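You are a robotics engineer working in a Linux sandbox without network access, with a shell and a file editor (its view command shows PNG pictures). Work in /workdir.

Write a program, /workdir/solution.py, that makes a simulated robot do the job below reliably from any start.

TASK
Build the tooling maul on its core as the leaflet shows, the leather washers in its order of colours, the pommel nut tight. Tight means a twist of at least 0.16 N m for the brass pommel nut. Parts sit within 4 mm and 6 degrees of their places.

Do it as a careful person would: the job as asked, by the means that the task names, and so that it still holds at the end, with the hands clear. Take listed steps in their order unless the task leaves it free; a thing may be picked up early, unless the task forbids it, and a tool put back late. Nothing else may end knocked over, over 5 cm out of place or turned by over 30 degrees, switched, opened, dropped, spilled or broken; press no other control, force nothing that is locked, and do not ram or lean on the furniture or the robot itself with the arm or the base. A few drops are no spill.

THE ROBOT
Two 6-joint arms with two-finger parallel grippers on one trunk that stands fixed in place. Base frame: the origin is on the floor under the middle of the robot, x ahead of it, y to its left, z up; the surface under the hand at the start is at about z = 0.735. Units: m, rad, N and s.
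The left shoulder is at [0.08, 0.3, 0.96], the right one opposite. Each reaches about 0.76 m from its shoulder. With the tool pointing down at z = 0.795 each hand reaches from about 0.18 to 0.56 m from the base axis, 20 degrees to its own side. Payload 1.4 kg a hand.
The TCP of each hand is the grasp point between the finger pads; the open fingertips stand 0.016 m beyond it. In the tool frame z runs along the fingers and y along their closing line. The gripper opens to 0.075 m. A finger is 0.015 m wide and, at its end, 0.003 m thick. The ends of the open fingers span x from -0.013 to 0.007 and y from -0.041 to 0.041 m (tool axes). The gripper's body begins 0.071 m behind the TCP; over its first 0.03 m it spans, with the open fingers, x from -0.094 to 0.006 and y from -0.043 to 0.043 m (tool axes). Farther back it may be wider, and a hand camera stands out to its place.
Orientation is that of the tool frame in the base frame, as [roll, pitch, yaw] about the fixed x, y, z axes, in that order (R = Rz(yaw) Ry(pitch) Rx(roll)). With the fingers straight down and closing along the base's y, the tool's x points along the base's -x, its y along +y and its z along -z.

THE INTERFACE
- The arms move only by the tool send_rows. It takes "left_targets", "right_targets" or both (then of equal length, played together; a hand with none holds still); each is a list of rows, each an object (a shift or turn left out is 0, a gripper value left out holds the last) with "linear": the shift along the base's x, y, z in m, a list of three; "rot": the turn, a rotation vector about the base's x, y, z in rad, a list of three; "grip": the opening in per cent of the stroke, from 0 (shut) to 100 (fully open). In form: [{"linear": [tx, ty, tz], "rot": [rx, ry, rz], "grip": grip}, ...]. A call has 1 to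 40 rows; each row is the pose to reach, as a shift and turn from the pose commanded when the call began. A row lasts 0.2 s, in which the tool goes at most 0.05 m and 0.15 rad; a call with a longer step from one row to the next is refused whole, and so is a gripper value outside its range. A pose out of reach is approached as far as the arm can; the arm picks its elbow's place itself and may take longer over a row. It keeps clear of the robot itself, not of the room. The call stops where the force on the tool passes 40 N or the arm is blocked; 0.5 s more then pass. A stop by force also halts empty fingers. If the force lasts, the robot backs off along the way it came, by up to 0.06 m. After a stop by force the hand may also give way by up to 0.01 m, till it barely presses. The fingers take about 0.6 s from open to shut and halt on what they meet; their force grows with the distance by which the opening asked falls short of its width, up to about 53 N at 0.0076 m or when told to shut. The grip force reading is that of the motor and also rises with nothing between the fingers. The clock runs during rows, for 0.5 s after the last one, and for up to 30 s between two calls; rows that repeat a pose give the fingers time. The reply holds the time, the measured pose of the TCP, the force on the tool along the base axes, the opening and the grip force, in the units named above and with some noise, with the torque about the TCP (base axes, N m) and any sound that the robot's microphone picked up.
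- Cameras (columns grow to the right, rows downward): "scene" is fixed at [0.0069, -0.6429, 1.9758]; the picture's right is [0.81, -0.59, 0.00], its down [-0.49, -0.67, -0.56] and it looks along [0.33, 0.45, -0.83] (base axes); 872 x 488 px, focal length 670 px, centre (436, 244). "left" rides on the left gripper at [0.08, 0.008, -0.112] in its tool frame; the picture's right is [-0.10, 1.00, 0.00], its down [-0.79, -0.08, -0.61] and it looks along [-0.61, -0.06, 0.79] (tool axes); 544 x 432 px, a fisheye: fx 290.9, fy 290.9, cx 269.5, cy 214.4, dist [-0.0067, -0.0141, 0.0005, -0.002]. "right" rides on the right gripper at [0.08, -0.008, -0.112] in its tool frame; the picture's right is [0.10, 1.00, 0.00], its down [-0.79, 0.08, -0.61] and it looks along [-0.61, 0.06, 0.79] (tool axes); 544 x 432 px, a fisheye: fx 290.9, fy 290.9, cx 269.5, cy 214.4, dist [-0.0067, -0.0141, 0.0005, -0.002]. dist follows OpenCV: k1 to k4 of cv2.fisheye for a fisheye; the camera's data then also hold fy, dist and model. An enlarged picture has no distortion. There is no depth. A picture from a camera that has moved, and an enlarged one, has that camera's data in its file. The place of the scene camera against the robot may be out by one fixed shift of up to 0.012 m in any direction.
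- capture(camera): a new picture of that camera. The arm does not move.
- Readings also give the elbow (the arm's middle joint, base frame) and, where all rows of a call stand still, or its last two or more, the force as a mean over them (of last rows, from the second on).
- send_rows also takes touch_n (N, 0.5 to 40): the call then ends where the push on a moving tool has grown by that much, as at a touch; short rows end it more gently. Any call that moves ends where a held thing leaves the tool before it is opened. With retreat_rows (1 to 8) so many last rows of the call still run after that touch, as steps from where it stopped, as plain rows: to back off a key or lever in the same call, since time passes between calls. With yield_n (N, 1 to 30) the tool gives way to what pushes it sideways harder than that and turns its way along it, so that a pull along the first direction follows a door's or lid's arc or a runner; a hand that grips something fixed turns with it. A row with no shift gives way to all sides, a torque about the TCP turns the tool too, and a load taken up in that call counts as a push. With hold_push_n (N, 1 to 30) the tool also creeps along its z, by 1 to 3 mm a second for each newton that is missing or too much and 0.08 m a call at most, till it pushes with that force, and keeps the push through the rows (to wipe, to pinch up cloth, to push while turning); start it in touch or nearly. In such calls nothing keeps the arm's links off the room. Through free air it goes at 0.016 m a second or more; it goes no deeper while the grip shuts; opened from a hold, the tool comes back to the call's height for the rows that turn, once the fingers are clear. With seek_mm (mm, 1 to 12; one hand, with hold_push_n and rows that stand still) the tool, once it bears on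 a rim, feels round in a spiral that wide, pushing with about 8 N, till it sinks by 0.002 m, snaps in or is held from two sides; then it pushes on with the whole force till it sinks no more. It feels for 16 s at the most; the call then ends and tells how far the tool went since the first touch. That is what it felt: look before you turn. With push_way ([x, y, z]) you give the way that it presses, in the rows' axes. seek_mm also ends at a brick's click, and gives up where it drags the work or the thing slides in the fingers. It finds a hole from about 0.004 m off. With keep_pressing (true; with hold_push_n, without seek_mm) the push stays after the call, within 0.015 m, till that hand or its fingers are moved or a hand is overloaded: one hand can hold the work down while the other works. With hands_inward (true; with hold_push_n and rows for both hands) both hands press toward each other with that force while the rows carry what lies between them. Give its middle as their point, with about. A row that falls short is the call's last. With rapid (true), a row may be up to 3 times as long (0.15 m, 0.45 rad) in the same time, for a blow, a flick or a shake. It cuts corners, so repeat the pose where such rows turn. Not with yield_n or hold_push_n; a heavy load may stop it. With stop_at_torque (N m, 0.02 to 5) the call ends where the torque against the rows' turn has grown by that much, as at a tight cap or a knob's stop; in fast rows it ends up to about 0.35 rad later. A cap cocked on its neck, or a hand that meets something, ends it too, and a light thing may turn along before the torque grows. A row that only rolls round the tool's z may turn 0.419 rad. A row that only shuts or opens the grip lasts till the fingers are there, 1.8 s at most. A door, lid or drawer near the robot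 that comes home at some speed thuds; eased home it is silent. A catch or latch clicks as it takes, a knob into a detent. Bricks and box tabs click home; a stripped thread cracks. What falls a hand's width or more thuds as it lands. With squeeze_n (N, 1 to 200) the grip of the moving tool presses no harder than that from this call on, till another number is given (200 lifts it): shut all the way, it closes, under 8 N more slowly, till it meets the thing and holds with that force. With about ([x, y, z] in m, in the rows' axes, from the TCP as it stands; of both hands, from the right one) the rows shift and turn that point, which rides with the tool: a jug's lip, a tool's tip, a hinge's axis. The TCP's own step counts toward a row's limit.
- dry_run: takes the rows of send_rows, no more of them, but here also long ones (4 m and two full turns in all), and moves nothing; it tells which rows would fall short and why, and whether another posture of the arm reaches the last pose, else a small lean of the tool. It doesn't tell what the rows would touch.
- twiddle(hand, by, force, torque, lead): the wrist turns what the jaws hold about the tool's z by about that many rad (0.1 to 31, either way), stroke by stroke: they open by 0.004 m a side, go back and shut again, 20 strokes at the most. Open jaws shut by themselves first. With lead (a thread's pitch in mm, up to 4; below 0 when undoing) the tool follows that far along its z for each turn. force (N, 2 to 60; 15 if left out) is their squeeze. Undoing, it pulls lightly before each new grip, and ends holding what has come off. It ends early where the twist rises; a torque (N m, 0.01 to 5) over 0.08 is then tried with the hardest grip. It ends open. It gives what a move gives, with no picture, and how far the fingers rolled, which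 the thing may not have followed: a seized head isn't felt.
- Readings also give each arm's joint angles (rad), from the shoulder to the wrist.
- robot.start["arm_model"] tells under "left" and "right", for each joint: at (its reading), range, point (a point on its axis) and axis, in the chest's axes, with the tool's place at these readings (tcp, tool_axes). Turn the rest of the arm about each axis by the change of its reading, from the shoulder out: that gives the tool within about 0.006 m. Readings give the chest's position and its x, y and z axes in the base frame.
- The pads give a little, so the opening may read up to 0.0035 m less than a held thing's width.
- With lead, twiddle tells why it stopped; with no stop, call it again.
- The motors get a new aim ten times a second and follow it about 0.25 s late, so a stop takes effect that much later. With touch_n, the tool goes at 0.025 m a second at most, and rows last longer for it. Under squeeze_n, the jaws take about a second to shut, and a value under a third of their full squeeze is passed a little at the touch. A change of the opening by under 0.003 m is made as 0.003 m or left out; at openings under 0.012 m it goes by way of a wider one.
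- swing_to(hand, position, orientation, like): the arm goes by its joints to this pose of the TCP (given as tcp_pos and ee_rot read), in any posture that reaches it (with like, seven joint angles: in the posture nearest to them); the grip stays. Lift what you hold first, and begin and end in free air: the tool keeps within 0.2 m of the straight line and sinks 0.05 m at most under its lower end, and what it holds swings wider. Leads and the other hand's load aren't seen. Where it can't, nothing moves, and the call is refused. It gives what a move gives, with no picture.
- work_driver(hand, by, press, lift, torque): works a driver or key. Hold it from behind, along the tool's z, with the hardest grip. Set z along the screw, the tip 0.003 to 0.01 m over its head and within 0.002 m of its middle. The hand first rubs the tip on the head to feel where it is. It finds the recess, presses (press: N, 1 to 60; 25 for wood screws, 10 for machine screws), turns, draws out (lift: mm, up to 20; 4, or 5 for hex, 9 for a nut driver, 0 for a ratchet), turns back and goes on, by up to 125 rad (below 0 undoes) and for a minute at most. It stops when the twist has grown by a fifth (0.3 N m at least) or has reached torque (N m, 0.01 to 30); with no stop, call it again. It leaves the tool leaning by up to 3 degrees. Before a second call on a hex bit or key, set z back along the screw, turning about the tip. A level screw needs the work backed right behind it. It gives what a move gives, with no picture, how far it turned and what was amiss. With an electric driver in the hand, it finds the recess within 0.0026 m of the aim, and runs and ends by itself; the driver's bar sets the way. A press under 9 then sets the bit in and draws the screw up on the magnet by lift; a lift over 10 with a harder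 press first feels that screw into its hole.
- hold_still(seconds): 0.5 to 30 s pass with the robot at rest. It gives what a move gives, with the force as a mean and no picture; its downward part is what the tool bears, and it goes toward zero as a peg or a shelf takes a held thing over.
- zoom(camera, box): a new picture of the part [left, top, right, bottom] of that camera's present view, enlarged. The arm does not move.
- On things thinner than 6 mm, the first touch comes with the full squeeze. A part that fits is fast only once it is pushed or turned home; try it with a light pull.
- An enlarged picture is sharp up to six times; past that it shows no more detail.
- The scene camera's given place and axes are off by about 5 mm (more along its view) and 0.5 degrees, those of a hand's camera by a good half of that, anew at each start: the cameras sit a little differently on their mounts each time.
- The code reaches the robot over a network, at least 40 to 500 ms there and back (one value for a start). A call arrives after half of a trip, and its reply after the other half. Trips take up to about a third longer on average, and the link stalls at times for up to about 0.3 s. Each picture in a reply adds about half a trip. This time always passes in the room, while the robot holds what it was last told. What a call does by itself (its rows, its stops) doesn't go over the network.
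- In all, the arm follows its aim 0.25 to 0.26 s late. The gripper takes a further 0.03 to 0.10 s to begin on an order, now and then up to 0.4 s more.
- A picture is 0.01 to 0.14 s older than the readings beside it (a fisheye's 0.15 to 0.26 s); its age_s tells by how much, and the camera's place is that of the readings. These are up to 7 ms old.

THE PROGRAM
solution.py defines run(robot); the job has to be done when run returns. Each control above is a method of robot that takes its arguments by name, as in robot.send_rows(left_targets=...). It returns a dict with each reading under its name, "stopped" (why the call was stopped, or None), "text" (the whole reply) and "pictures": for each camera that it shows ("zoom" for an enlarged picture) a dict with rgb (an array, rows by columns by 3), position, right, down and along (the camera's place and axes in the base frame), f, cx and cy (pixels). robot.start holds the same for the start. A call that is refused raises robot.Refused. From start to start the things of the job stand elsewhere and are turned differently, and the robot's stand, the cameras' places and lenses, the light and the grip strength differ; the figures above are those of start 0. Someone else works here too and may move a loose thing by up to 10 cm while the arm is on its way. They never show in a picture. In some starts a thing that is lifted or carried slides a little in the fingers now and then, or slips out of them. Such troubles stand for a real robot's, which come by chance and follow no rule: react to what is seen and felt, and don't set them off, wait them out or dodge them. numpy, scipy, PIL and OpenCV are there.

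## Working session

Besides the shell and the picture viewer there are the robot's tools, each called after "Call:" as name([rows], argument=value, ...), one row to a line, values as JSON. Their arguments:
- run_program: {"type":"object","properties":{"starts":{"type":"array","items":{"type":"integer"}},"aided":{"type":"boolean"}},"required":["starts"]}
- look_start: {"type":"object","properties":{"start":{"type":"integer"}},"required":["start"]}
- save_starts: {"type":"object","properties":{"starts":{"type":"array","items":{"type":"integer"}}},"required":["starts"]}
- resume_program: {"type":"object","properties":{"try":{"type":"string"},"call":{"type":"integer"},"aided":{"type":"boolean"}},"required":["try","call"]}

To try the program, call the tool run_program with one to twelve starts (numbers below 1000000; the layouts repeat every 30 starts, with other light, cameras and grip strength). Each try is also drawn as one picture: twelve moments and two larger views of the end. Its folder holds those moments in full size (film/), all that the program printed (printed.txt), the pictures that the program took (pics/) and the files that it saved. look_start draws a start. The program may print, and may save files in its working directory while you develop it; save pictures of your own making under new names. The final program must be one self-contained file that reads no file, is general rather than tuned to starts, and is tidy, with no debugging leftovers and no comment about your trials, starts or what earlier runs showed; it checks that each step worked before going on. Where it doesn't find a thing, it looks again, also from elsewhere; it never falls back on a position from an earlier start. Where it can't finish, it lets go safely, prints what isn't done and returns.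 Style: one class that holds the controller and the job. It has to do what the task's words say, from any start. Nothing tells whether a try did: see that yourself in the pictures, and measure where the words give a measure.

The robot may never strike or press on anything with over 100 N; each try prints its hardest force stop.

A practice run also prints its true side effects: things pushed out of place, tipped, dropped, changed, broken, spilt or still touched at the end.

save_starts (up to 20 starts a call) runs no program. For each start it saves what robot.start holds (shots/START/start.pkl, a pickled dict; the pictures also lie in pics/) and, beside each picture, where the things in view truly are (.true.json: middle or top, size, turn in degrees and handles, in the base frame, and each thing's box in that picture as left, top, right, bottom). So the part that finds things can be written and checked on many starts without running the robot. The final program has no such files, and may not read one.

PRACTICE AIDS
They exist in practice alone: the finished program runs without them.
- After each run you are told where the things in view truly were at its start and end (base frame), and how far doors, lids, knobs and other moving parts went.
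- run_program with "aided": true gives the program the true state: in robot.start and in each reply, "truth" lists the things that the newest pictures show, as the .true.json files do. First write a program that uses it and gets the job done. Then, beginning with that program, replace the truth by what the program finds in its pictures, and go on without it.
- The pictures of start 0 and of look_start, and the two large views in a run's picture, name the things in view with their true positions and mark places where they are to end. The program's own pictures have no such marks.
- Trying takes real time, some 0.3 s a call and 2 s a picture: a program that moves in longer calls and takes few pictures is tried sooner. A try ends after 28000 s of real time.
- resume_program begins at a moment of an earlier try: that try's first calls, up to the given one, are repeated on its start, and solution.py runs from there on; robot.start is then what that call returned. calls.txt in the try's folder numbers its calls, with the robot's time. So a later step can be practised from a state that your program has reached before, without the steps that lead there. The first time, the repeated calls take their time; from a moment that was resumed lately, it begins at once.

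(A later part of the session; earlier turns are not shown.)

```bash
cd /workdir; cat src/d_arms.py
```

```text
class Trouble(Exception):
    """A step did not work."""


class MaulBuilder:
    """The controller of both arms and the job."""

    def __init__(self, robot):
        self.robot = robot
        self.arms = [self.make_arm("left", 1), self.make_arm("right", -1)]
        self.note(robot.start)
        for arm in self.arms:
            arm.command = arm.read
            arm.mount = inverse(arm.read) @ camera_frame(robot.start["pictures"][arm.name])
        self.sightings = []
        self.wide_views = []
        self.parts = []
        self.stand = None
        self.mat = None
        self.mat_z = MAT_Z
        self.built = []
        self.expected = len(LEAFLET)
        self.tight = False
        self.setbacks = 0

    # ---- arms

    def make_arm(self, name, side):
        start = self.robot.start
        model, chest = start["arm_model"][name], np.array(start["chest position"])
        at, limits, points, axes = (np.array(model[key])[JOINTS] for key in ("at", "range", "point", "axis"))
        return Rec(name=name, side=side, at=at, limits=limits, points=points + chest, axes=unit(axes),
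                   tool=frame(turn(rotvec(np.transpose(model["tool_axes"]))), model["tcp"] + chest),
                   lens=view_of(start["pictures"][name], frame()), camera_shift=np.zeros(3), offsets=np.zeros(9),
                   lead=np.zeros((2, 3)), core_shift=np.zeros(3), load=None, shut=False)

    def note(self, reply):
        """Takes over the readings of a reply."""
        for arm in self.arms:
            if f"{arm.name}_tcp_pos" in reply:
                axes = Rotation.from_euler("xyz", reply[f"{arm.name}_ee_rot"]).as_matrix()
                arm.read = frame(axes, reply[f"{arm.name}_tcp_pos"])
                arm.q = np.array(reply[f"{arm.name}_joint angles"])[JOINTS]
                arm.opening = reply[f"{arm.name}_grip_width"]
                arm.force = np.array(reply[f"{arm.name}_contact_force"])
        return reply

    def pose(self, arm):
        """Where the tool truly is."""
        return correction(arm, arm.q, arm.offsets) @ arm.read

    def other(self, arm):
        return self.arms[arm is self.arms[0]]

    def send(self, arm, poses, opening=None, step=0.035, rest=1, **options):
        """Takes the arm through these true poses. Tells why it was stopped, if it was."""
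        aims = [moved(pose, *arm.lead) for pose in poses]
        stops = [arm.command, *(chain(arm, posture(arm, np.array(aims))[0])[0] if aims else [arm.command])]
        rows = np.vstack([between(A, B, step) for A, B in zip(stops, stops[1:])] + [stops[-1:]] * rest)
        grip = {} if opening is None else {"grip": float(min(opening / STROKE, 1) * 100)}
        arm.shut = arm.shut if opening is None else opening == 0
        for first in range(0, len(rows), 40):
            batch = rows[first:first + 40]
            targets = [{"linear": shift.tolist(), "rot": spin.tolist(), **grip}
                       for shift, spin in zip(*difference(batch, arm.command))]
            reply = self.note(self.robot.send_rows(**{f"{arm.name}_targets": targets}, **options))
            stopped = reply["stopped"] or reply.get(f"{arm.name} hand out of reach, approached as far as the arm can")
            arm.command = arm.read if stopped else batch[-1]
            self.debug_send(arm, stopped)
            if stopped:
                return stopped
        return None

    def grip(self, arm, opening, **options):
        self.send(arm, [], opening, rest=0, **options)

    def move(self, arm, poses, **options):
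        stopped = self.send(arm, poses, **options)
        if stopped:
            raise Trouble(f"the {arm.name} arm was stopped: {stopped}")

    def settle(self, arm, goal, tolerance):
        """Brings the tool to a pose close by, aiming past it where friction or a load holds the arm back.

        It always comes slowly from above, so that the friction stays the same when it goes on down."""
        for _ in range(5):
            self.move(arm, shifted(goal, np.outer([7, 7, 5.5, 4, 3, 2, 1, 0], UP) * 1e-3), step=0.012)
            miss = np.array(difference(goal, self.pose(arm)))
            if length(arm.lead[0] + miss[0]) > (0.018 if arm.load else 0.009):
                raise Trouble(f"something is in the way of the {arm.name} hand")
            off = length(miss * [[1, 1, 0.3], [1, 1, 0.5]]) > [tolerance, 0.012]
            if not off.any():
                return
            arm.lead = arm.lead + 0.9 * miss * off[:, None]

    # ---- keeping clear

    def stack_top(self):
        return self.mat_z + FLANGE_TOP + sum(part.form.foot + part.form.top for part in self.built)

    def posts(self, but):
        """The things on the mat as upright cylinders: x, y, radius, top."""
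        posts = []
        for part in self.parts:
            if part is not but:
                sine = np.sin(angle(part.axis, UP))
                posts.append([*part.centre[:2], part.form.radius + part.form.top * sine + 0.001,
                              part.centre[2] + part.form.top + part.form.radius * sine + 0.001])
        if self.stand:
            stand = self.stand.centre[:2]
            posts += [[*stand, 0.053, self.mat_z + FLANGE_TOP], [*stand, 0.009, self.mat_z + CORE_TOP + 0.002]]
            posts += [[*stand, part.form.radius + 0.001, part.centre[2] + part.form.top] for part in self.built]
        return np.reshape(posts, (-1, 4))

    def nearest(self, points, but):
        """How far each point is from the things on the mat."""
        posts = self.posts(but)
        return distance_outside(length(points[..., None, :2] - posts[:, :2]) - posts[:, 2],
                                points[..., 2:] - posts[:, 3]).min(-1, initial=1)

    def gap(self, part, spots):
        """How far a part would be from the next thing, or from the mat's edge, at each of these places."""
        edge = (self.mat.half - np.abs(apply(inverse(self.mat.frame), spots)[..., :2])).min(-1)
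        return np.minimum(self.nearest(spots * [1, 1, 0], part), edge) - part.form.radius

    def room(self, arm, q, opening, but=None, floor=0.0):
        """For rows of joint readings, the room that the arm has there: below 0 where it would touch or go under the floor."""
        points, radii = arm_balls(arm, q, opening, but)
        other = self.other(arm)
        its_points, its_radii = arm_balls(other, other.q[None], other.opening, but)
        z = points[..., 2]
        gaps = [self.nearest(points, but), (length(points[:, :, None] - its_points) - its_radii - 0.025).min(-1),
                distance_outside(points[..., 0] - 0.172, z - 0.857)]
        ground = z - self.mat_z
        if self.mat:
            ahead, aside, _ = np.moveaxis(apply(inverse(self.mat.frame), points), -1, 0)
            beyond, beside = ahead - self.mat.half[0], np.abs(aside) - self.mat.half[1]
            rail, leaflet, rest = (distance_outside(before, z - self.mat_z - height)
                                   for before, height in ((-beyond, 0.027), (0.035 - beyond, 0.3), (0.03 - beside, 0.035)))
            gaps += [rail, leaflet, rest]
            ground = np.minimum(distance_outside(np.abs(ahead) - self.mat.half[0], beside, ground), z - TABLE_Z)
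        gaps.append(ground - floor if floor else np.where((radii < 0.008) & (ground > radii - 0.001), 1, ground))
        return (np.min(gaps, axis=0) - radii).min(1)

    def room_at(self, arm, poses, opening, but=None):
        """The room that the arm has at each of these poses: below 0 also where it cannot reach."""
        q, reachable = posture(arm, poses)
        return np.where(reachable, self.room(arm, q, opening, but), -1)

    def station(self, arm, heading, radius, z, tilt):
        """A pose that faces away from the arm's own base."""
        facing = seat([*arm.points[0, :2], z], UP, heading)
        return facing @ frame(pointing(tilt), [radius, 0, 0])

    def route(self, arm, goal, opening):
        """True poses that take the arm to the goal with room to spare, or None."""
        ends = np.array([self.pose(arm), goal])
        over = [shifted(T, UP * max(0.87 - T[2, 3], 0.02)) for T in ends]
        back = [self.station(arm, bearing(arm, p), 0.3, max(p[2], 0.9), 0.5) for p in ends[:, :3, 3]]
        stops, reachable = posture(arm, np.array([goal, *over, *back]))
        stops = np.vstack([arm.q, stops[reachable]])
        tight = np.minimum(self.room(arm, stops[:2], opening, floor=0.03), 0.02)
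        if not reachable[0] or tight[1] < 0:
            return None

        def roomy(q):
            need = np.minimum(tight - 0.3 * np.abs(tight) + 0.02 * length(q[:, None] - stops[:2]), 0.012).min(1)
            return self.room(arm, q, opening, floor=0.03) >= need

        chance = np.random.default_rng(self.setbacks)
        for _ in range(4):
            way = shortest_way(stops, lambda a, b: roomy(joint_line(a, b)).all())
            if way is not None:
                return tool_poses(arm, np.vstack([joint_line(a, b)[:0:-4][::-1] for a, b in zip(way, way[1:])]))
            more = np.tile(stops[:2], (30, 1)) + chance.normal(size=(60, 6)) * chance.uniform(0.05, 0.3, (60, 1))
            more = more[(np.abs(more - arm.limits.mean(1)) < np.ptp(arm.limits, axis=1) / 2 - 0.1).all(1)]
            stops = np.vstack([stops, more[roomy(more)]])
        return None

    def travel(self, arm, goal):
        """Takes the arm to a pose through free air."""
        path = self.route(arm, goal, arm.opening)
        if path is None:
            raise Trouble(f"found no free way for the {arm.name} arm")
        self.move(arm, path, rest=2)

    def park_both(self):
        """Draws both arms in, each as far to its own side as there is room."""
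        for arm in sorted(self.arms, key=lambda arm: arm.side * self.pose(arm)[1, 3]):
            goals = np.array([self.station(arm, yaw * arm.side, 0.28, 0.93, 0.4) for yaw in (0.2, 0, -0.2, -0.4)])
            goal = goals[np.minimum(self.room_at(arm, goals, STROKE), 0.015).argmax()]
            if length(difference(goal, self.pose(arm))[0]) > 0.02:
                self.travel(arm, goal)
```

```bash
cd /workdir; cat src/f_pick.py
```

```text
    # ---- picking up

    def core(self, height):
        """The point of the core's axis at this height over its tip."""
        return np.r_[self.stand.centre[:2], self.mat_z + CORE_TOP + height]

    def over_core(self, arm, form, holds):
        """The tool's poses that hold a part clear over the core's tip, with the arm facing it."""
        return seat(self.core(form.reach + 0.012), UP, bearing(arm, self.core(0))) @ holds

    def clearance(self, arm, poses, opening, part):
        """The least room on the way down to a part at each of these poses."""
        room = self.room_at(arm, poses, opening, part)
        for height, back in ((0.02, 0), (HOVER, 0), (HOVER, GRIPS[part.kind].back)):
            fine = room > 0
            if fine.any():
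                room[fine] = np.minimum(room[fine], self.room_at(arm, backed(above(poses[fine], height), back), opening, part))
        return room

    def plans(self, part, arm, holds, opening):
        """The ways in which an arm can come down to a part with one of these holds.

        Their cost favours room, a free view, a bent elbow and facing the part; after setbacks, another yaw."""
        turns = np.radians(np.arange(-90, 91, 10))
        yaws = bearing(arm, part.centre) + turns
        poses = (seat(part.centre, part.axis, yaws)[:, None] @ holds).reshape(-1, 4, 4)
        room = self.clearance(arm, poses, opening, part)
        fine = np.flatnonzero(room > 0)
        if not len(fine):
            return []
        y, h = np.divmod(fine, len(holds))
        sight = np.linspace((poses[fine] @ arm.mount)[:, :3, 3], part.centre + part.form.top * UP, 16)
        cost = (150 * np.maximum(0.006 - self.nearest(sight, part).min(0), 0)
                + 0.003 / (room[fine] + 0.001) + 2 * stretch(arm, poses[fine]) + length((part.centre - arm.points[0])[:2])
                + (turns[y] - 0.6 * np.sin(2 * (self.setbacks // 2))) ** 2
                + 2 * np.abs(angle(holds[h, :3, 2], -UP) - GRIPS[part.kind].tilt) + np.abs(holds[h, 2, 1]))
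        return [Rec(part=part, arm=arm, opening=opening, yaw=yaw, hold=hold, cost=its, index=i)
                for yaw, hold, its, i in zip(yaws[y], holds[h], cost, h)]

    def plan_grasps(self, part):
        """The ways to take a part; those with which it cannot go straight on the core cost much more."""
        grip, grasps = GRIPS[part.kind], []
        holds = planned_hold(part.form, grip, np.radians(np.arange(0, 71, 5)))
        for arm in self.arms:
            awkward = stretch(arm, self.over_core(arm, part.form, holds)) > 0
            for plan in self.plans(part, arm, holds, grip.opening):
                plan.cost += 10 * awkward[plan.index]
                grasps.append(plan)
        return grasps

    def grasp_room(self, arm, part, spots):
        """The room that an arm has for taking a part from each of these places, if it is about to face them."""
        grip = GRIPS[part.kind]
        poses = seat(spots, UP, bearing(arm, spots) + np.c_[[-0.5, 0, 0.5]]) @ planned_hold(part.form, grip, grip.tilt)
        poses = poses.reshape(-1, 4, 4)
        room = np.where(stretch(arm, poses) < 0.2, self.clearance(arm, poses, grip.opening, part), -1)
        return room.reshape(3, -1).max(0)

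    def plan_drags(self, part):
        """The ways to slide a part with the shut fingertips to a place from which it can be taken."""
        ends = np.vstack([circle([*part.centre[:2], self.mat_z + part.form.foot], UP, far, 12) for far in (0.03, 0.05, 0.08)])
        clear = self.gap(part, np.linspace(part.centre, ends, 8)).min(0) > min(self.gap(part, part.centre), 0.004) - 0.001
        ways = (ends - part.centre)[clear & (np.max([self.grasp_room(arm, part, ends) for arm in self.arms], axis=0) > 0.006)]
        drags = []
        for arm in self.arms if len(ways) else ():
            for plan in sorted(self.plans(part, arm, finger_holds(part), 0), key=lambda plan: plan.cost)[:40]:
                start = grasp_pose(plan)
                fine = np.all([self.clearance(arm, shifted(start, share * ways), 0, part) > 0 for share in (0.5, 1)], axis=0)
                if part.kind not in FLAT:
                    fine &= angle(ways, (part.centre - apply(start, FINGERTIP)) * [1, 1, 0]) < 0.3
                if fine.any():
                    plan.way = ways[fine.argmax()]
                    plan.cost += 10 * length(plan.way)
                    drags.append(plan)
        return drags

    def best_plan(self, plans):
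        """One of the cheapest plans to which there is a free way, or None."""
        plans = sorted(plans, key=lambda plan: plan.cost)[:24:3]
        return next((plan for plan in plans if self.route(plan.arm, hover_pose(plan), plan.opening) is not None), None)

    def look_again(self, arm, part, doubt, others=(), view=None, pull=0):
        """Corrects a part's pose by a close look, trying other guesses (centre, axis) too. Tells whether it was there."""
        view = view or self.zoom(arm, part.centre, part.form.reach + doubt)
        seen = view and find_part(view, part.form, [(part.centre, part.axis), *others], doubt, pull)
        self.debug_again(view, part, seen)
        if not seen or seen.score < 0.3:
            return False
        part.centre, part.axis, part.score = seen.centre, seen.axis, seen.score
        return True

    def carried(self, arm):
        """Sets the held part's pose from that of the tool."""
        part = arm.load
        where = self.pose(arm) @ inverse(part.hold)
        part.centre, part.axis = where[:3, 3], where[:3, 2]
        return part

    def holds(self, arm, part):
        return -0.006 < arm.opening - 2 * part.form.radius < 0.003

    def check_hold(self, arm, view=None):
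        """Measures how the part sits in the fingers."""
        part = self.carried(arm)
        if not self.holds(arm, part):
            raise Trouble(f"the {part.name} slipped out of the fingers")
        if self.look_again(arm, part, 0.008, swung(part, self.pose(arm)), view, pull=20):
            part.hold = hold_of(part, self.pose(arm))

    def forget(self, part):
        self.parts = [other for other in self.parts if other is not part]

    def reach_for(self, plan):
        """Brings the hand down to a part, looking at it on the way."""
        arm, part = plan.arm, plan.part
        self.log("PICK", part.name, part.centre, arm.name, np.degrees([plan.yaw - bearing(arm, part.centre), angle(plan.hold[:3, 2], -UP), plan.hold[2, 1]]), plan.cost, getattr(plan, "way", ""))
        self.grip(arm, plan.opening)
        self.travel(arm, hover_pose(plan))
        view = self.zoom(arm, part.centre, part.form.reach + 0.012)
        seen = view and self.recognise(view, part.kind, [(part.centre, part.axis)], 0.012)
        if not seen or seen.name != part.name:
            self.forget(part)
            raise Trouble(f"the {part.name} is no longer where it was")
        part.centre, part.axis = seen.centre, seen.axis
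        self.look_for_more(arm, part.centre, 0.08)
        if self.clearance(arm, grasp_pose(plan)[None], arm.opening, part)[0] < -0.003:
            raise Trouble(f"there is no room to reach the {part.name} as planned")
        if GRIPS[part.kind].back:
            self.move(arm, [above(grasp_pose(plan), HOVER)])
        self.settle(arm, above(grasp_pose(plan), 0.012), 0.001)
        if not self.look_again(arm, part, 0.005):
            raise Trouble(f"lost sight of the {part.name}")
        self.move(arm, [grasp_pose(plan)], step=0.003)

    def drag(self, plan):
        arm, part = plan.arm, plan.part
        self.reach_for(plan)
        end = shifted(grasp_pose(plan), plan.way)
        self.move(arm, shifted(np.array([grasp_pose(plan), end]), -0.003 * UP), step=0.005)
        part.centre, part.axis = part.centre + plan.way, UP
        self.move(arm, [above(end, HOVER)], step=0.01)
        self.look_again(arm, part, 0.012)

    def pick(self, plan):
        arm, part = plan.arm, plan.part
        self.reach_for(plan)
        self.look_again(arm, part, 0.004)
        part.hold = hold_of(part, self.pose(arm))
        self.log("hold error", (difference(part.hold, plan.hold)[0] * 1e3), np.degrees(difference(part.hold, plan.hold)[1]))
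        self.grip(arm, 0, squeeze_n=GRIPS[part.kind].squeeze)
        if not self.holds(arm, part):
            raise Trouble(f"the fingers missed the {part.name}")
        self.forget(part)
        arm.load = part
        self.settle(arm, above(self.pose(arm), 0.04), 0.003)
        self.check_hold(arm)
        self.log("hold error", (difference(part.hold, plan.hold)[0] * 1e3), np.degrees(difference(part.hold, plan.hold)[1]))

    def let_go(self, arm):
        """Opens the fingers a little, where the tool is."""
        part, arm.load, arm.lead = self.carried(arm), None, np.zeros((2, 3))
        self.send(arm, [self.pose(arm)], GRIPS[part.kind].opening, rest=3)
        return part

    def put_down(self, arm):
        """Lays the held part on a roomy place of the mat, if possible where the arm nearer to the core can take it."""
        part = self.carried(arm)
        spots = apply(self.mat.frame, np.mgrid[-0.2:0.21:0.02, -0.4:0.41:0.02, 0:1].reshape(3, -1).T) + UP * part.form.foot
        spots = spots[self.gap(part, spots) > 0.012]
        nearer = min(self.arms, key=lambda arm: length(self.core(0) - arm.points[0]))
        cost = (0.05 * length(spots - part.centre) - np.minimum(self.gap(part, spots), 0.03)
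                - np.minimum(self.grasp_room(nearer, part, spots), 0.015))
        for lean in (0, 0.15, 0.3, 0.5):
            hold = frame(turn([0, lean, 0]), UP * part.form.radius * lean) @ part.hold
            poses = seat(spots, UP, bearing(arm, spots)) @ hold
            fine = (self.clearance(arm, poses, GRIPS[part.kind].opening, part) > 0.002) & (stretch(arm, poses) < 0.2)
            if fine.any():
                break
        else:
            raise Trouble(f"found no place to put the {part.name} down")
        goal = poses[fine][cost[fine].argmin()]
        self.log("PUT DOWN", goal[:3, 3], lean)
        self.travel(arm, above(goal, HOVER))
        self.settle(arm, above(goal, 0.012), 0.002)
        self.send(arm, [above(goal, 0.002)], step=0.003)
        self.parts.append(self.let_go(arm))
        part.centre[2], part.axis = self.mat_z + part.form.foot, UP
        self.move(arm, [above(self.pose(arm), HOVER)], step=0.015)

    def fetch(self, name):
        """Takes a part of this name, held so that it can go on the core. Gives the arm that has it."""
        for _ in range(5):
            parts = self.search(name)
            self.park_both()
            plan = self.best_plan([plan for part in parts for plan in self.plan_grasps(part)])
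            if plan:
                self.pick(plan)
                if stretch(plan.arm, self.over_core(plan.arm, plan.part.form, plan.part.hold[None]))[0] < 0.15:
                    return plan.arm
                self.put_down(plan.arm)
                continue
            plan = self.best_plan([plan for part in parts for plan in self.plan_drags(part)])
            if not plan:
                raise Trouble(f"cannot get at the {name}")
            self.drag(plan)
        raise Trouble(f"got no good hold on the {name}")
```

```bash
cd /workdir; cat src/c_vision.py src/e_find.py
```

```text
def camera_frame(picture):
    return frame(turn(rotvec(np.c_[picture["right"], picture["down"], picture["along"]])), picture["position"])


def view_of(picture, pose):
    """A picture with its lens, taken from this pose."""
    return Rec(img=cv2.GaussianBlur(picture["rgb"].astype(np.float32), (0, 0), 0.7), pos=pose[:3, 3].copy(),
               R=pose[:3, :3], f=picture["f"], c=np.array([picture["cx"], picture["cy"]]),
               dist=picture["dist"] if picture.get("model") == "fisheye" else None, hands=[])


def project(view, X):
    q = (X - view.pos) @ view.R
    if view.dist is None:
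        return view.c + view.f * q[..., :2] / np.maximum(q[..., 2:], 1e-3)
    r = length(q[..., :2])[..., None] + 1e-12
    t = np.minimum(np.arctan2(r, q[..., 2:]), 1.5)
    return view.c + view.f * t * np.polyval([*view.dist[::-1], 1], t * t) * q[..., :2] / r


def inside(view, uv, border=2):
    return ((uv > border) & (uv < np.array(view.img.shape[1::-1]) - border)).all(-1)


def sample(view, uv):
    grid = (uv.reshape(len(uv), -1, 2) - 0.5).astype(np.float32)
    values = cv2.remap(view.img, grid, None, cv2.INTER_LINEAR, borderMode=cv2.BORDER_REPLICATE)
    return values.reshape(*uv.shape[:-1], 3)


def chroma(rgb):
    return -np.diff(np.log(rgb + 1.0), axis=-1)


def unlike(colour, name):
    return length(colour - np.outer(np.linspace(0.45, 1, 12), COLOURS[name])).min()


def ring_colour(view, centre, axis, radius):
    return np.median(sample(view, project(view, circle(centre, axis, radius, 32))), axis=0)


def at_height(eye, point, z):
    """Where the line of sight through a point meets the level z."""
    return eye + (point - eye) * (z - eye[2]) / (point[2] - eye[2])


def outline(form, centre, axis, eye, n):
    """n points on a turned part's silhouette and visible rims, and the edges' directions there."""
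    height = (eye - centre) @ axis
    out = eye - centre - height * axis
    rho = length(out) + 1e-9
    ex = out / rho
    ey = np.cross(axis, ex)
    prof = form.profile
    step = np.diff(prof, axis=0)
    facing = np.arccos(np.clip((prof[:-1, 0] + step[:, 0] * (height - prof[:-1, 1]) / step[:, 1]) / rho, -1, 1))
    facing = np.r_[np.pi * (height < prof[0, 1]), facing, np.pi * (height > prof[-1, 1])]
    keys = np.c_[np.repeat(prof, 2, axis=0), np.repeat(facing, 2)[1:-1]]
    pieces = [(a, b) for a, b in zip(keys, keys[1:]) if a[2] != b[2] or 0 < a[2] < np.pi]
    pieces += [([*prof[i], 0], [*prof[i], facing[i:i + 2].min()]) for i in form.creases if facing[i:i + 2].min() > 0]
    if height - form.top > 0.1 * rho:
        for r, z in form.rings:
            chamfer = max(form.top - z, 0)
            hidden = np.arccos(min((height - form.top) / rho, 1))
            pieces += [([r + chamfer, z + chamfer, 0], [r + chamfer, z + chamfer, hidden]), ([r, z, hidden], [r, z, np.pi])]
    first, last = np.array(pieces).transpose(1, 0, 2)
    span = last - first
    ends = np.cumsum(length(span * np.c_[np.ones((len(span), 2)), first[:, 0]]))
    where = np.interp((np.arange(n // 2) + 0.5) / (n // 2) * ends[-1], np.r_[0, ends], np.arange(len(ends) + 1))
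    i = where.astype(int)
    r, z, t = np.tile(first[i] + span[i] * (where - i)[:, None], (2, 1)).T[:, :, None]
    dr, dz, dt = np.tile(span[i], (2, 1)).T[:, :, None]
    side = np.repeat([1, -1], n // 2)[:, None]
    radial = np.cos(t) * ex + side * np.sin(t) * ey
    around = side * np.cos(t) * ey - np.sin(t) * ex
    return centre + z * axis + r * radial, unit(dz * axis + dr * radial + r * dt * around)


def in_sight(view, points, tangents):
    """Those points of an outline, with their directions, that no finger hides."""
    seen = np.ones(len(points), bool)
    for tool, opening in view.hands:
        eye, ends = apply(inverse(tool), view.pos), apply(inverse(tool), points)
        for y in (-opening / 2 + 0.0004, opening / 2 - 0.0004):
            share = (y - eye[1]) / (ends[:, 1] - eye[1] + 1e-12)
            for x, _, z in (ends.T, (eye + share[:, None] * (ends - eye)).T):
                seen &= ~((0 < share) & (share < 1) & (x < 0.008) & (z < 0.018) & (x > 1.2 * z - 0.026))
    return (points[seen], tangents[seen]) if seen.sum() > 8 else (points, tangents)


def finger_outline(opening):
    """Points on the outer edges of both fingers in the tool frame, and the edges' directions there."""
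    pieces = list(zip(FINGER_EDGE, FINGER_EDGE[1:], (8, 2, 20, 12)))
    points = np.vstack([np.linspace(a, b, n + 2)[1:-1] for a, b, n in pieces]) + [0, opening / 2, 0]
    tangents = np.vstack([np.tile(unit(b - a), (n, 1)) for a, b, n in pieces])
    return np.vstack([points, points * [1, -1, 1]]), np.vstack([tangents, tangents * [1, -1, 1]])


def edge_field(rgb):
    """Per pixel, the cosine and sine of twice the direction across an edge, fading where there is none."""
    tone = cv2.GaussianBlur(np.sqrt(rgb + 8), (0, 0), 0.7)
    gx, gy = (cv2.Sobel(tone, -1, *d, scale=0.25) for d in ((1, 0), (0, 1)))
    field = np.dstack([(gx * gx - gy * gy).sum(2), 2 * (gx * gy).sum(2)])
    return field / ((gx * gx + gy * gy).sum(2, keepdims=True) + 1.0)


def ring_peaks(view, z, radii, count, cell=0.0015):
    """The places on the level z, round the camera, where circles of these radii show best."""
    steps = np.arange(-0.36, 0.36, cell)
    plane = np.dstack([*np.meshgrid(steps + view.pos[0] + 0.15, steps + view.pos[1]), np.full((len(steps),) * 2, z)])
    uv = project(view, plane)
    field = edge_field(sample(view, uv)) * inside(view, uv)[..., None]
    n = int(max(radii) * 1.3 / cell) + 2
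    ky, kx = np.mgrid[-n:n + 1, -n:n + 1] * cell
    ring = sum(np.exp(-0.5 * ((np.hypot(kx, ky) - r) / (0.0008 + 0.05 * r)) ** 2) for r in radii)
    twice = 2 * np.arctan2(ky, kx)
    answer = sum(cv2.filter2D(field[..., i], -1, ring * wave(twice)) for i, wave in enumerate((np.cos, np.sin)))
    i, j = np.nonzero((answer == cv2.dilate(answer, np.ones((n, n)))) & (answer > 0.15 * ring.sum()))
    best = np.argsort(-answer[i, j])[:count]
    return plane[i[best], j[best]]


def slide(view, outlines, doubt, cell=0.0008):
    """How well each outline lies on edges when slid across the picture by up to doubt, and its best shift."""
    metres = (outlines[0][0].mean(0) - view.pos) @ view.R[:, 2] / view.f
    scale, reach = metres / cell, int(doubt / cell)
    field = edge_field(cv2.resize(view.img, None, fx=scale, fy=scale, interpolation=cv2.INTER_AREA))
    field = np.pad(cv2.GaussianBlur(field, (0, 0), 0.7), ((2 * reach + 1,) * 2,) * 2 + ((0, 0),))
    windows = np.lib.stride_tricks.sliding_window_view(field, (2 * reach + 1,) * 2, axis=(0, 1))
    answers = []
    for points, tangents in outlines:
        uv = project(view, points)
        along = project(view, points + 1e-5 * tangents) - uv
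        twice = 2 * np.arctan2(along[:, 0], -along[:, 1])
        col, row = np.clip((uv * scale).astype(int) + reach + 1, 0, np.array(windows.shape[1::-1]) - 1).T
        answers.append(np.einsum("nkij,kn->ij", windows[row, col], [np.cos(twice), np.sin(twice)]))
    answers = np.reshape(answers, (len(outlines), -1))
    row, col = np.divmod(answers.argmax(1), 2 * reach + 1)
    return answers.max(1), np.c_[col - reach, row - reach] @ view.R[:, :2].T * cell


def find_edges(view, points, tangents, moves, doubt):
    """Across each point, the three strongest edges within doubt: their offsets (in doubts) and strengths,
    and how far each of the moves takes the point that way."""
    uv = project(view, points)
    normal = unit(project(view, points + 1e-5 * tangents) - uv + 1e-12)[:, ::-1] * [1, -1]
    reach = max(int(doubt * view.f / length(points.mean(0) - view.pos)), 3)
    k = np.arange(-reach - 2.0, reach + 3)
    along = np.c_[[-1, 0, 1]] * (normal[:, ::-1] * [-1, 1])[:, None, None]
    tone = np.sqrt(sample(view, uv[:, None, None] + k[:, None, None] * normal[:, None, None] + along).mean(2) + 8)
    slope = length(tone[:, 2:] - tone[:, :-2])
    mid = slope[:, 1:-1]
    peaks = np.where((mid >= slope[:, 2:]) & (mid > slope[:, :-2]), mid, 0)
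    row, i = np.arange(len(uv))[:, None], np.argsort(-peaks, axis=1)[:, :3]
    a, b, c = slope[row, i], slope[row, i + 1], slope[row, i + 2]
    offset = k[i + 2] + np.clip(0.5 * (a - c) / np.minimum(a - 2 * b + c, -1e-6), -0.5, 0.5)
    J = np.array([((project(view, points + 1e-6 * m) - uv) * normal).sum(1) * 1e6 for m in moves]).T
    return offset / reach, np.minimum(peaks[row, i], 1) * inside(view, uv)[:, None], J / reach


def snap(edges, slack):
    """The mix of moves that best lays the points on their edges, and the share of points that fit."""
    offset, strength, J = map(np.vstack, zip(*edges))
    x, row = np.zeros(len(slack)), np.arange(len(J))
    for _ in range(6):
        weight = strength / (1 + (4 * (offset - (J @ x)[:, None])) ** 2) ** 2
        best = weight.argmax(1)
        weight = weight[row, best]
        A = J.T @ (weight[:, None] * J) + np.diag((0.5 / np.array(slack)) ** 2)
        x = np.linalg.solve(A, J.T @ (weight * offset[row, best]))
    return x, weight.mean()


def narrowing(doubt):
    return np.geomspace(doubt, 0.0004, 7)


def fit_part(view, form, centre, axis, doubt):
    """Refines the pose of a turned part, known to about doubt, by its edges."""
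    for reach in narrowing(doubt):
        across = seat(centre, axis, 0.0)[:3, :2].T
        points, tangents = in_sight(view, *outline(form, centre, axis, view.pos, 140))
        moves = [*np.eye(3), *(np.cross(w, points - centre) for w in across)]
        x, score = snap([find_edges(view, points, tangents, moves, reach)], [0.01] * 3 + [0.15] * 2)
        centre, axis = centre + x[:3], turn(x[3:] @ across) @ axis
    return Rec(centre=centre, axis=axis, score=score)


def find_part(view, form, guesses, doubt, pull=0):
    """The pose of a turned part, from guesses (centre, axis) of which one is right to about doubt.

    The first guess is the likeliest: it is always tried, and a fit loses pull in score for each metre off it."""
    def fit(centre, axis, reach):
        found = fit_part(view, form, centre, axis, reach)
        found.score -= pull * (length(found.centre - guesses[0][0]) + 0.015 * angle(found.axis, guesses[0][1]))
        return found

    def best_of(*fits):
        return max(fits, key=lambda found: found.score)

    scores, shifts = slide(view, [in_sight(view, *outline(form, *guess, view.pos, 64)) for guess in guesses], doubt)
    tried = dict.fromkeys([0, *np.argsort(-scores)[:2]])
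    best = best_of(fit(*guesses[0], 0.002),
                   *(fit(guesses[i][0] + shifts[i], guesses[i][1], reach) for i in tried for reach in (0.001, 0.003)))
    if 0.28 < best.score < 0.62:
        sight = unit(best.centre - view.pos)
        best = best_of(best, *(fit(best.centre + farther * sight, unit(best.axis + lean * sight), 0.0012)
                               for farther in (-0.004, 0.004) for lean in (-0.04, 0.04)))
    return best_of(best, fit(best.centre, best.axis, 0.002))


def shows_hole(view, form, fit):
    radius, height = form.rings[-1]
    points = circle(fit.centre + height * fit.axis, fit.axis, radius, 32)
    offset, strength, _ = find_edges(view, points, unit(np.cross(fit.axis, points - fit.centre)), [UP], 0.0008)
    return (strength * (np.abs(offset) < 0.6)).max(1).mean() > 0.4

    # ---- pictures

    def placed(self, arm, picture, q):
        """The view of a hand's picture from where the camera truly was."""
        tool = correction(arm, q, arm.offsets) @ camera_frame(picture) @ inverse(arm.mount)
        view = view_of(picture, tool @ shifted(arm.mount, arm.camera_shift))
        view.tool = tool
        return view

    def zoom(self, arm, point, radius):
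        """An enlarged view of the ball round a point, or None if the hand's camera does not face it."""
        seen = apply(inverse(self.pose(arm) @ shifted(arm.mount, arm.camera_shift)), point)
        middle, half = project(arm.lens, seen), arm.lens.f * radius / length(seen)
        if not inside(arm.lens, middle, 0.5 * half):
            return None
        size = arm.lens.img.shape[1::-1]
        box = np.clip([middle - half, middle + half], 0, size).astype(int).ravel().tolist()
        reply = self.note(self.robot.zoom(camera=arm.name, box=box))
        view = self.placed(arm, reply["pictures"]["zoom"], arm.q)
        view.hands = [(self.pose(hand), hand.opening) for hand in self.arms]
        return view

    def find_cameras(self):
        """Measures where each hand's camera sits, from its view of the fingers at two openings."""
        shots = {arm.name: [] for arm in self.arms}
        for opening in (0.06, 0.015):
            for arm in self.arms:
                self.send(arm, [], opening, rest=4)
                view = self.zoom(arm, self.pose(arm)[:3, 3], 0.05)
                view.pos, view.R = arm.mount[:3, 3], arm.mount[:3, :3]
                shots[arm.name].append((view, *finger_outline(arm.opening)))
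        for arm in self.arms:
            view, *edge = shots[arm.name][-1]
            shift = slide(view, [edge], 0.012)[1][0]
            for reach in narrowing(0.005):
                edges = [find_edges(view, points + shift, tangents, np.eye(3), reach)
                         for view, points, tangents in shots[arm.name]]
                step, score = snap(edges, [0.01] * 3)
                shift = shift + step
            arm.camera_shift = -shift
            self.log("camera", arm.name, -shift * 1e3, score)

    def recognise(self, view, kind, guesses, doubt):
        """The part of this kind that the view shows near one of the guesses (centre, axis), or None."""
        form = SHAPES[kind]
        fit = find_part(view, form, guesses, doubt)
        level = form.profile[form.profile[:, 0] >= 0.012, 1].max()
        colour = chroma(ring_colour(view, fit.centre + level * fit.axis, fit.axis, 0.012))
        name = min(LEATHERS, key=lambda leather: unlike(colour, leather)) if kind == "washer" else kind
        faces = angle(fit.axis, view.pos - fit.centre - form.top * fit.axis) < 1.25
        holed = kind in ("nut", "stand") or not faces or shows_hole(view, form, fit)
        self.debug_fit(view, kind, name, fit, colour, holed)
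        glints = kind == "guard" and fit.score > 0.6
        if fit.score < 0.42 or not holed or unlike(colour, name) > 0.27 + 0.4 * glints:
            return None
        return Rec(kind=kind, name=name, form=form, centre=fit.centre, axis=fit.axis, score=fit.score)

    def identify(self, arm, spot, kinds, doubt=0.012):
        """The first of these kinds of part that lies at about this spot, or None."""
        view = self.zoom(arm, spot, max(SHAPES[kind].reach for kind in kinds) + doubt)
        for kind in kinds if view else ():
            centre = at_height(view.pos, spot, self.mat_z + SHAPES[kind].foot)
            guesses = [(centre, axis) for axis in leanings(0.53 * (kind != "stand")) if angle(axis, view.pos - centre) < 1.3]
            part = guesses and self.recognise(view, kind, guesses, doubt)
            if part and length(part.centre - centre) < 0.04:
                return part
        return None

    def scan(self, arm, wanted=lambda spot: True):
        """Takes a wide picture and looks closely at each wanted spot that may be a part. Gives the picture and the parts."""
        picture = self.note(self.robot.capture(camera=arm.name))["pictures"][arm.name]
        view, found = self.placed(arm, picture, arm.q), []
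        for kinds, height, radii, count in CLUES:
            for spot in ring_peaks(view, self.mat_z + height, radii, count):
                spot[2] = self.mat_z + SHAPES[kinds[0]].foot if height > 0.02 else spot[2]
                if wanted(spot) and all(length(spot - part.centre) > 0.025 for part in found):
                    found += filter(None, [self.identify(arm, spot, kinds)])
        return picture, found

    def look_for_more(self, arm, near, within):
        """Adds the parts round a place that are not yet known."""
        def unknown(spot):
            known = [part.centre for part in [*self.parts, self.stand]]
            return length((spot - near)[:2]) < within and length((spot - known)[:, :2]).min() > 0.02

        for part in self.scan(arm, unknown)[1]:
            if part.kind != "stand" and unknown(part.centre) and abs(part.centre[2] - part.form.foot - self.mat_z) < 0.014:
                self.log("NEW", part.name, part.centre)
                self.parts.append(part)

    # ---- survey

    def sighted(self, offsets):
        """The centres and axes of all sightings, given both arms' joint offsets."""
        frames = np.array([s.read for s in self.sightings])
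        for arm, own in zip(self.arms, offsets):
            mine = [i for i, s in enumerate(self.sightings) if s.arm is arm]
            if mine:
                frames[mine] = correction(arm, np.array([self.sightings[i].q for i in mine]), own) @ frames[mine]
        return frames[:, :3, 3], frames[:, :3, 2]

    def calibrate(self):
        """Finds the joint offsets with which the sighted parts lie flat on the mat, each in one place."""
        feet = np.array([SHAPES[s.kind].foot for s in self.sightings])
        kinds = np.array([s.kind for s in self.sightings])
        x = np.r_[self.arms[0].offsets, self.arms[1].offsets, self.mat_z - MAT_Z]
        doubt = np.r_[[0.005, 0.008, 0.008, 0.05, 0.02, 0.08, 0.003, 0.003, 0.003] * 2, 0.001]

        def misfit(x, same):
            centres, axes = self.sighted(x[:18].reshape(2, 9))
            apart = centres - same @ centres / same.sum(1, keepdims=True)
            return np.r_[apart[:, :2].ravel() / 0.002, (centres[:, 2] - feet - MAT_Z - x[18]) / 0.002,
                         axes[:, :2].ravel() / 0.02, x / doubt / 2]

        for near, loss in ((1e-6, "soft_l1"), (0.025, "cauchy"), (0.02, "cauchy")):
            centres = self.sighted(x[:18].reshape(2, 9))[0]
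            same = (length(centres[:, None] - centres) < near) & (kinds[:, None] == kinds)
            x = least_squares(misfit, x, loss=loss, x_scale=doubt, args=(same,), max_nfev=15).x
        self.arms[0].offsets, self.arms[1].offsets, self.mat_z = x[:9], x[9:18], MAT_Z + x[18]

    def list_parts(self):
        """Merges the sightings into the stand and the loose parts."""
        centres, axes = self.sighted([arm.offsets for arm in self.arms])
        groups = []
        for i in np.argsort([-s.score for s in self.sightings]):
            if abs(centres[i, 2] - SHAPES[self.sightings[i].kind].foot - self.mat_z + 0.002) < 0.008:
                near = [group for group in groups if length(centres[group[0]] - centres[i]) < 0.02]
                near[0].append(i) if near else groups.append([i])
        self.parts = []
        for group in groups:
            best = self.sightings[group[0]]
            alike = [i for i in group if self.sightings[i].kind == best.kind]
            part = Rec(kind=best.kind, name=best.name, form=SHAPES[best.kind], score=best.score,
                       centre=np.median(centres[alike], axis=0), axis=unit(np.median(axes[alike], axis=0)))
            if part.kind == "stand":
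                self.stand = part
            else:
                self.parts.append(part)

    def find_mat(self):
        """The mat's rectangle, x along its short side, from where the wide pictures show the colour round the stand."""
        cell, steps = 0.003, np.arange(-170, 171)
        plane = np.dstack([*np.meshgrid(steps * cell, steps * cell), 0 * np.add.outer(steps, steps)])
        near = length(plane) < 0.12
        plane += [*self.stand.centre[:2], self.mat_z]
        votes = np.zeros(plane.shape[:2])
        for arm, q, picture in self.wide_views:
            view = self.placed(arm, picture, q)
            uv = project(view, plane)
            rgb = sample(view, uv)
            lit = inside(view, uv) & (rgb.mean(2) > 80) & (length(plane - view.pos) < 2.2 * (view.pos[2] - self.mat_z))
            if (lit & near).sum() > 0.4 * near.sum():
                alike = lit & (length(chroma(rgb) - np.median(chroma(rgb)[lit & near], axis=0)) < 0.06)
                labels = cv2.connectedComponents(cv2.morphologyEx(np.uint8(alike), cv2.MORPH_OPEN, np.ones((3, 3))))[1]
                votes += np.isin(labels, labels[near]) & (labels > 0)
        points = plane[votes > 0][:, :2]
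        if len(points) < 5000:
            return
        _, sides, degrees = cv2.minAreaRect(np.float32(points))
        facing = seat(np.zeros(3), UP, np.radians((degrees + 90 * np.argmin(sides) + 90) % 180 - 90))
        low, high = np.percentile(points @ facing[:2, :2], [0.3, 99.7], axis=0)
        self.mat = Rec(frame=facing @ frame(p=[*(low + high) / 2, self.mat_z]), half=(high - low) / 2 + 0.002)

    def visit(self, arm, x, y, z, yaw, tilt):
        """Takes the arm to a lookout. Tells whether there was a free way."""
        path = self.route(arm, seat([x, arm.side * y, z], UP, arm.side * yaw) @ frame(pointing(tilt)), arm.opening)
        if path is not None:
            self.send(arm, path, rest=2)
        return path is not None

    def survey(self):
        """Looks over the mat from all lookouts, for the joint offsets and the places of all things."""
        for place in LOOKOUTS:
            for arm in self.arms:
                if self.visit(arm, *place):
                    picture, found = self.scan(arm)
                    self.wide_views.append((arm, arm.q, picture))
                    undo = inverse(correction(arm, arm.q, arm.offsets))
                    self.sightings += [Rec(kind=part.kind, name=part.name, score=part.score, arm=arm, q=arm.q,
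                                           read=undo @ seat(part.centre, part.axis, 0.0)) for part in found]
            if self.sightings:
                self.calibrate()
                self.list_parts()
            if self.stand:
                self.find_mat()
            self.debug_survey()
        if not self.mat:
            raise Trouble("did not find the stand on its mat")
        for arm in self.arms:
            arm.core_shift = SAG * (self.outward(arm) + UP)

    def search(self, name):
        """Looks over the mat while parts are missing. Gives those of this name; others are sought only once."""
        def known():
            return [part for part in self.parts if part.name == name]

        for place, arm in product(LOOKOUTS, self.arms):
            if known() and len(self.parts + self.built) >= self.expected:
                break
            if self.visit(arm, *place):
                self.look_for_more(arm, self.stand.centre, 0.6)
        self.expected = min(len(self.parts + self.built), len(LEAFLET))
        if not known():
            raise Trouble(f"did not find the {name}")
        return known()
```

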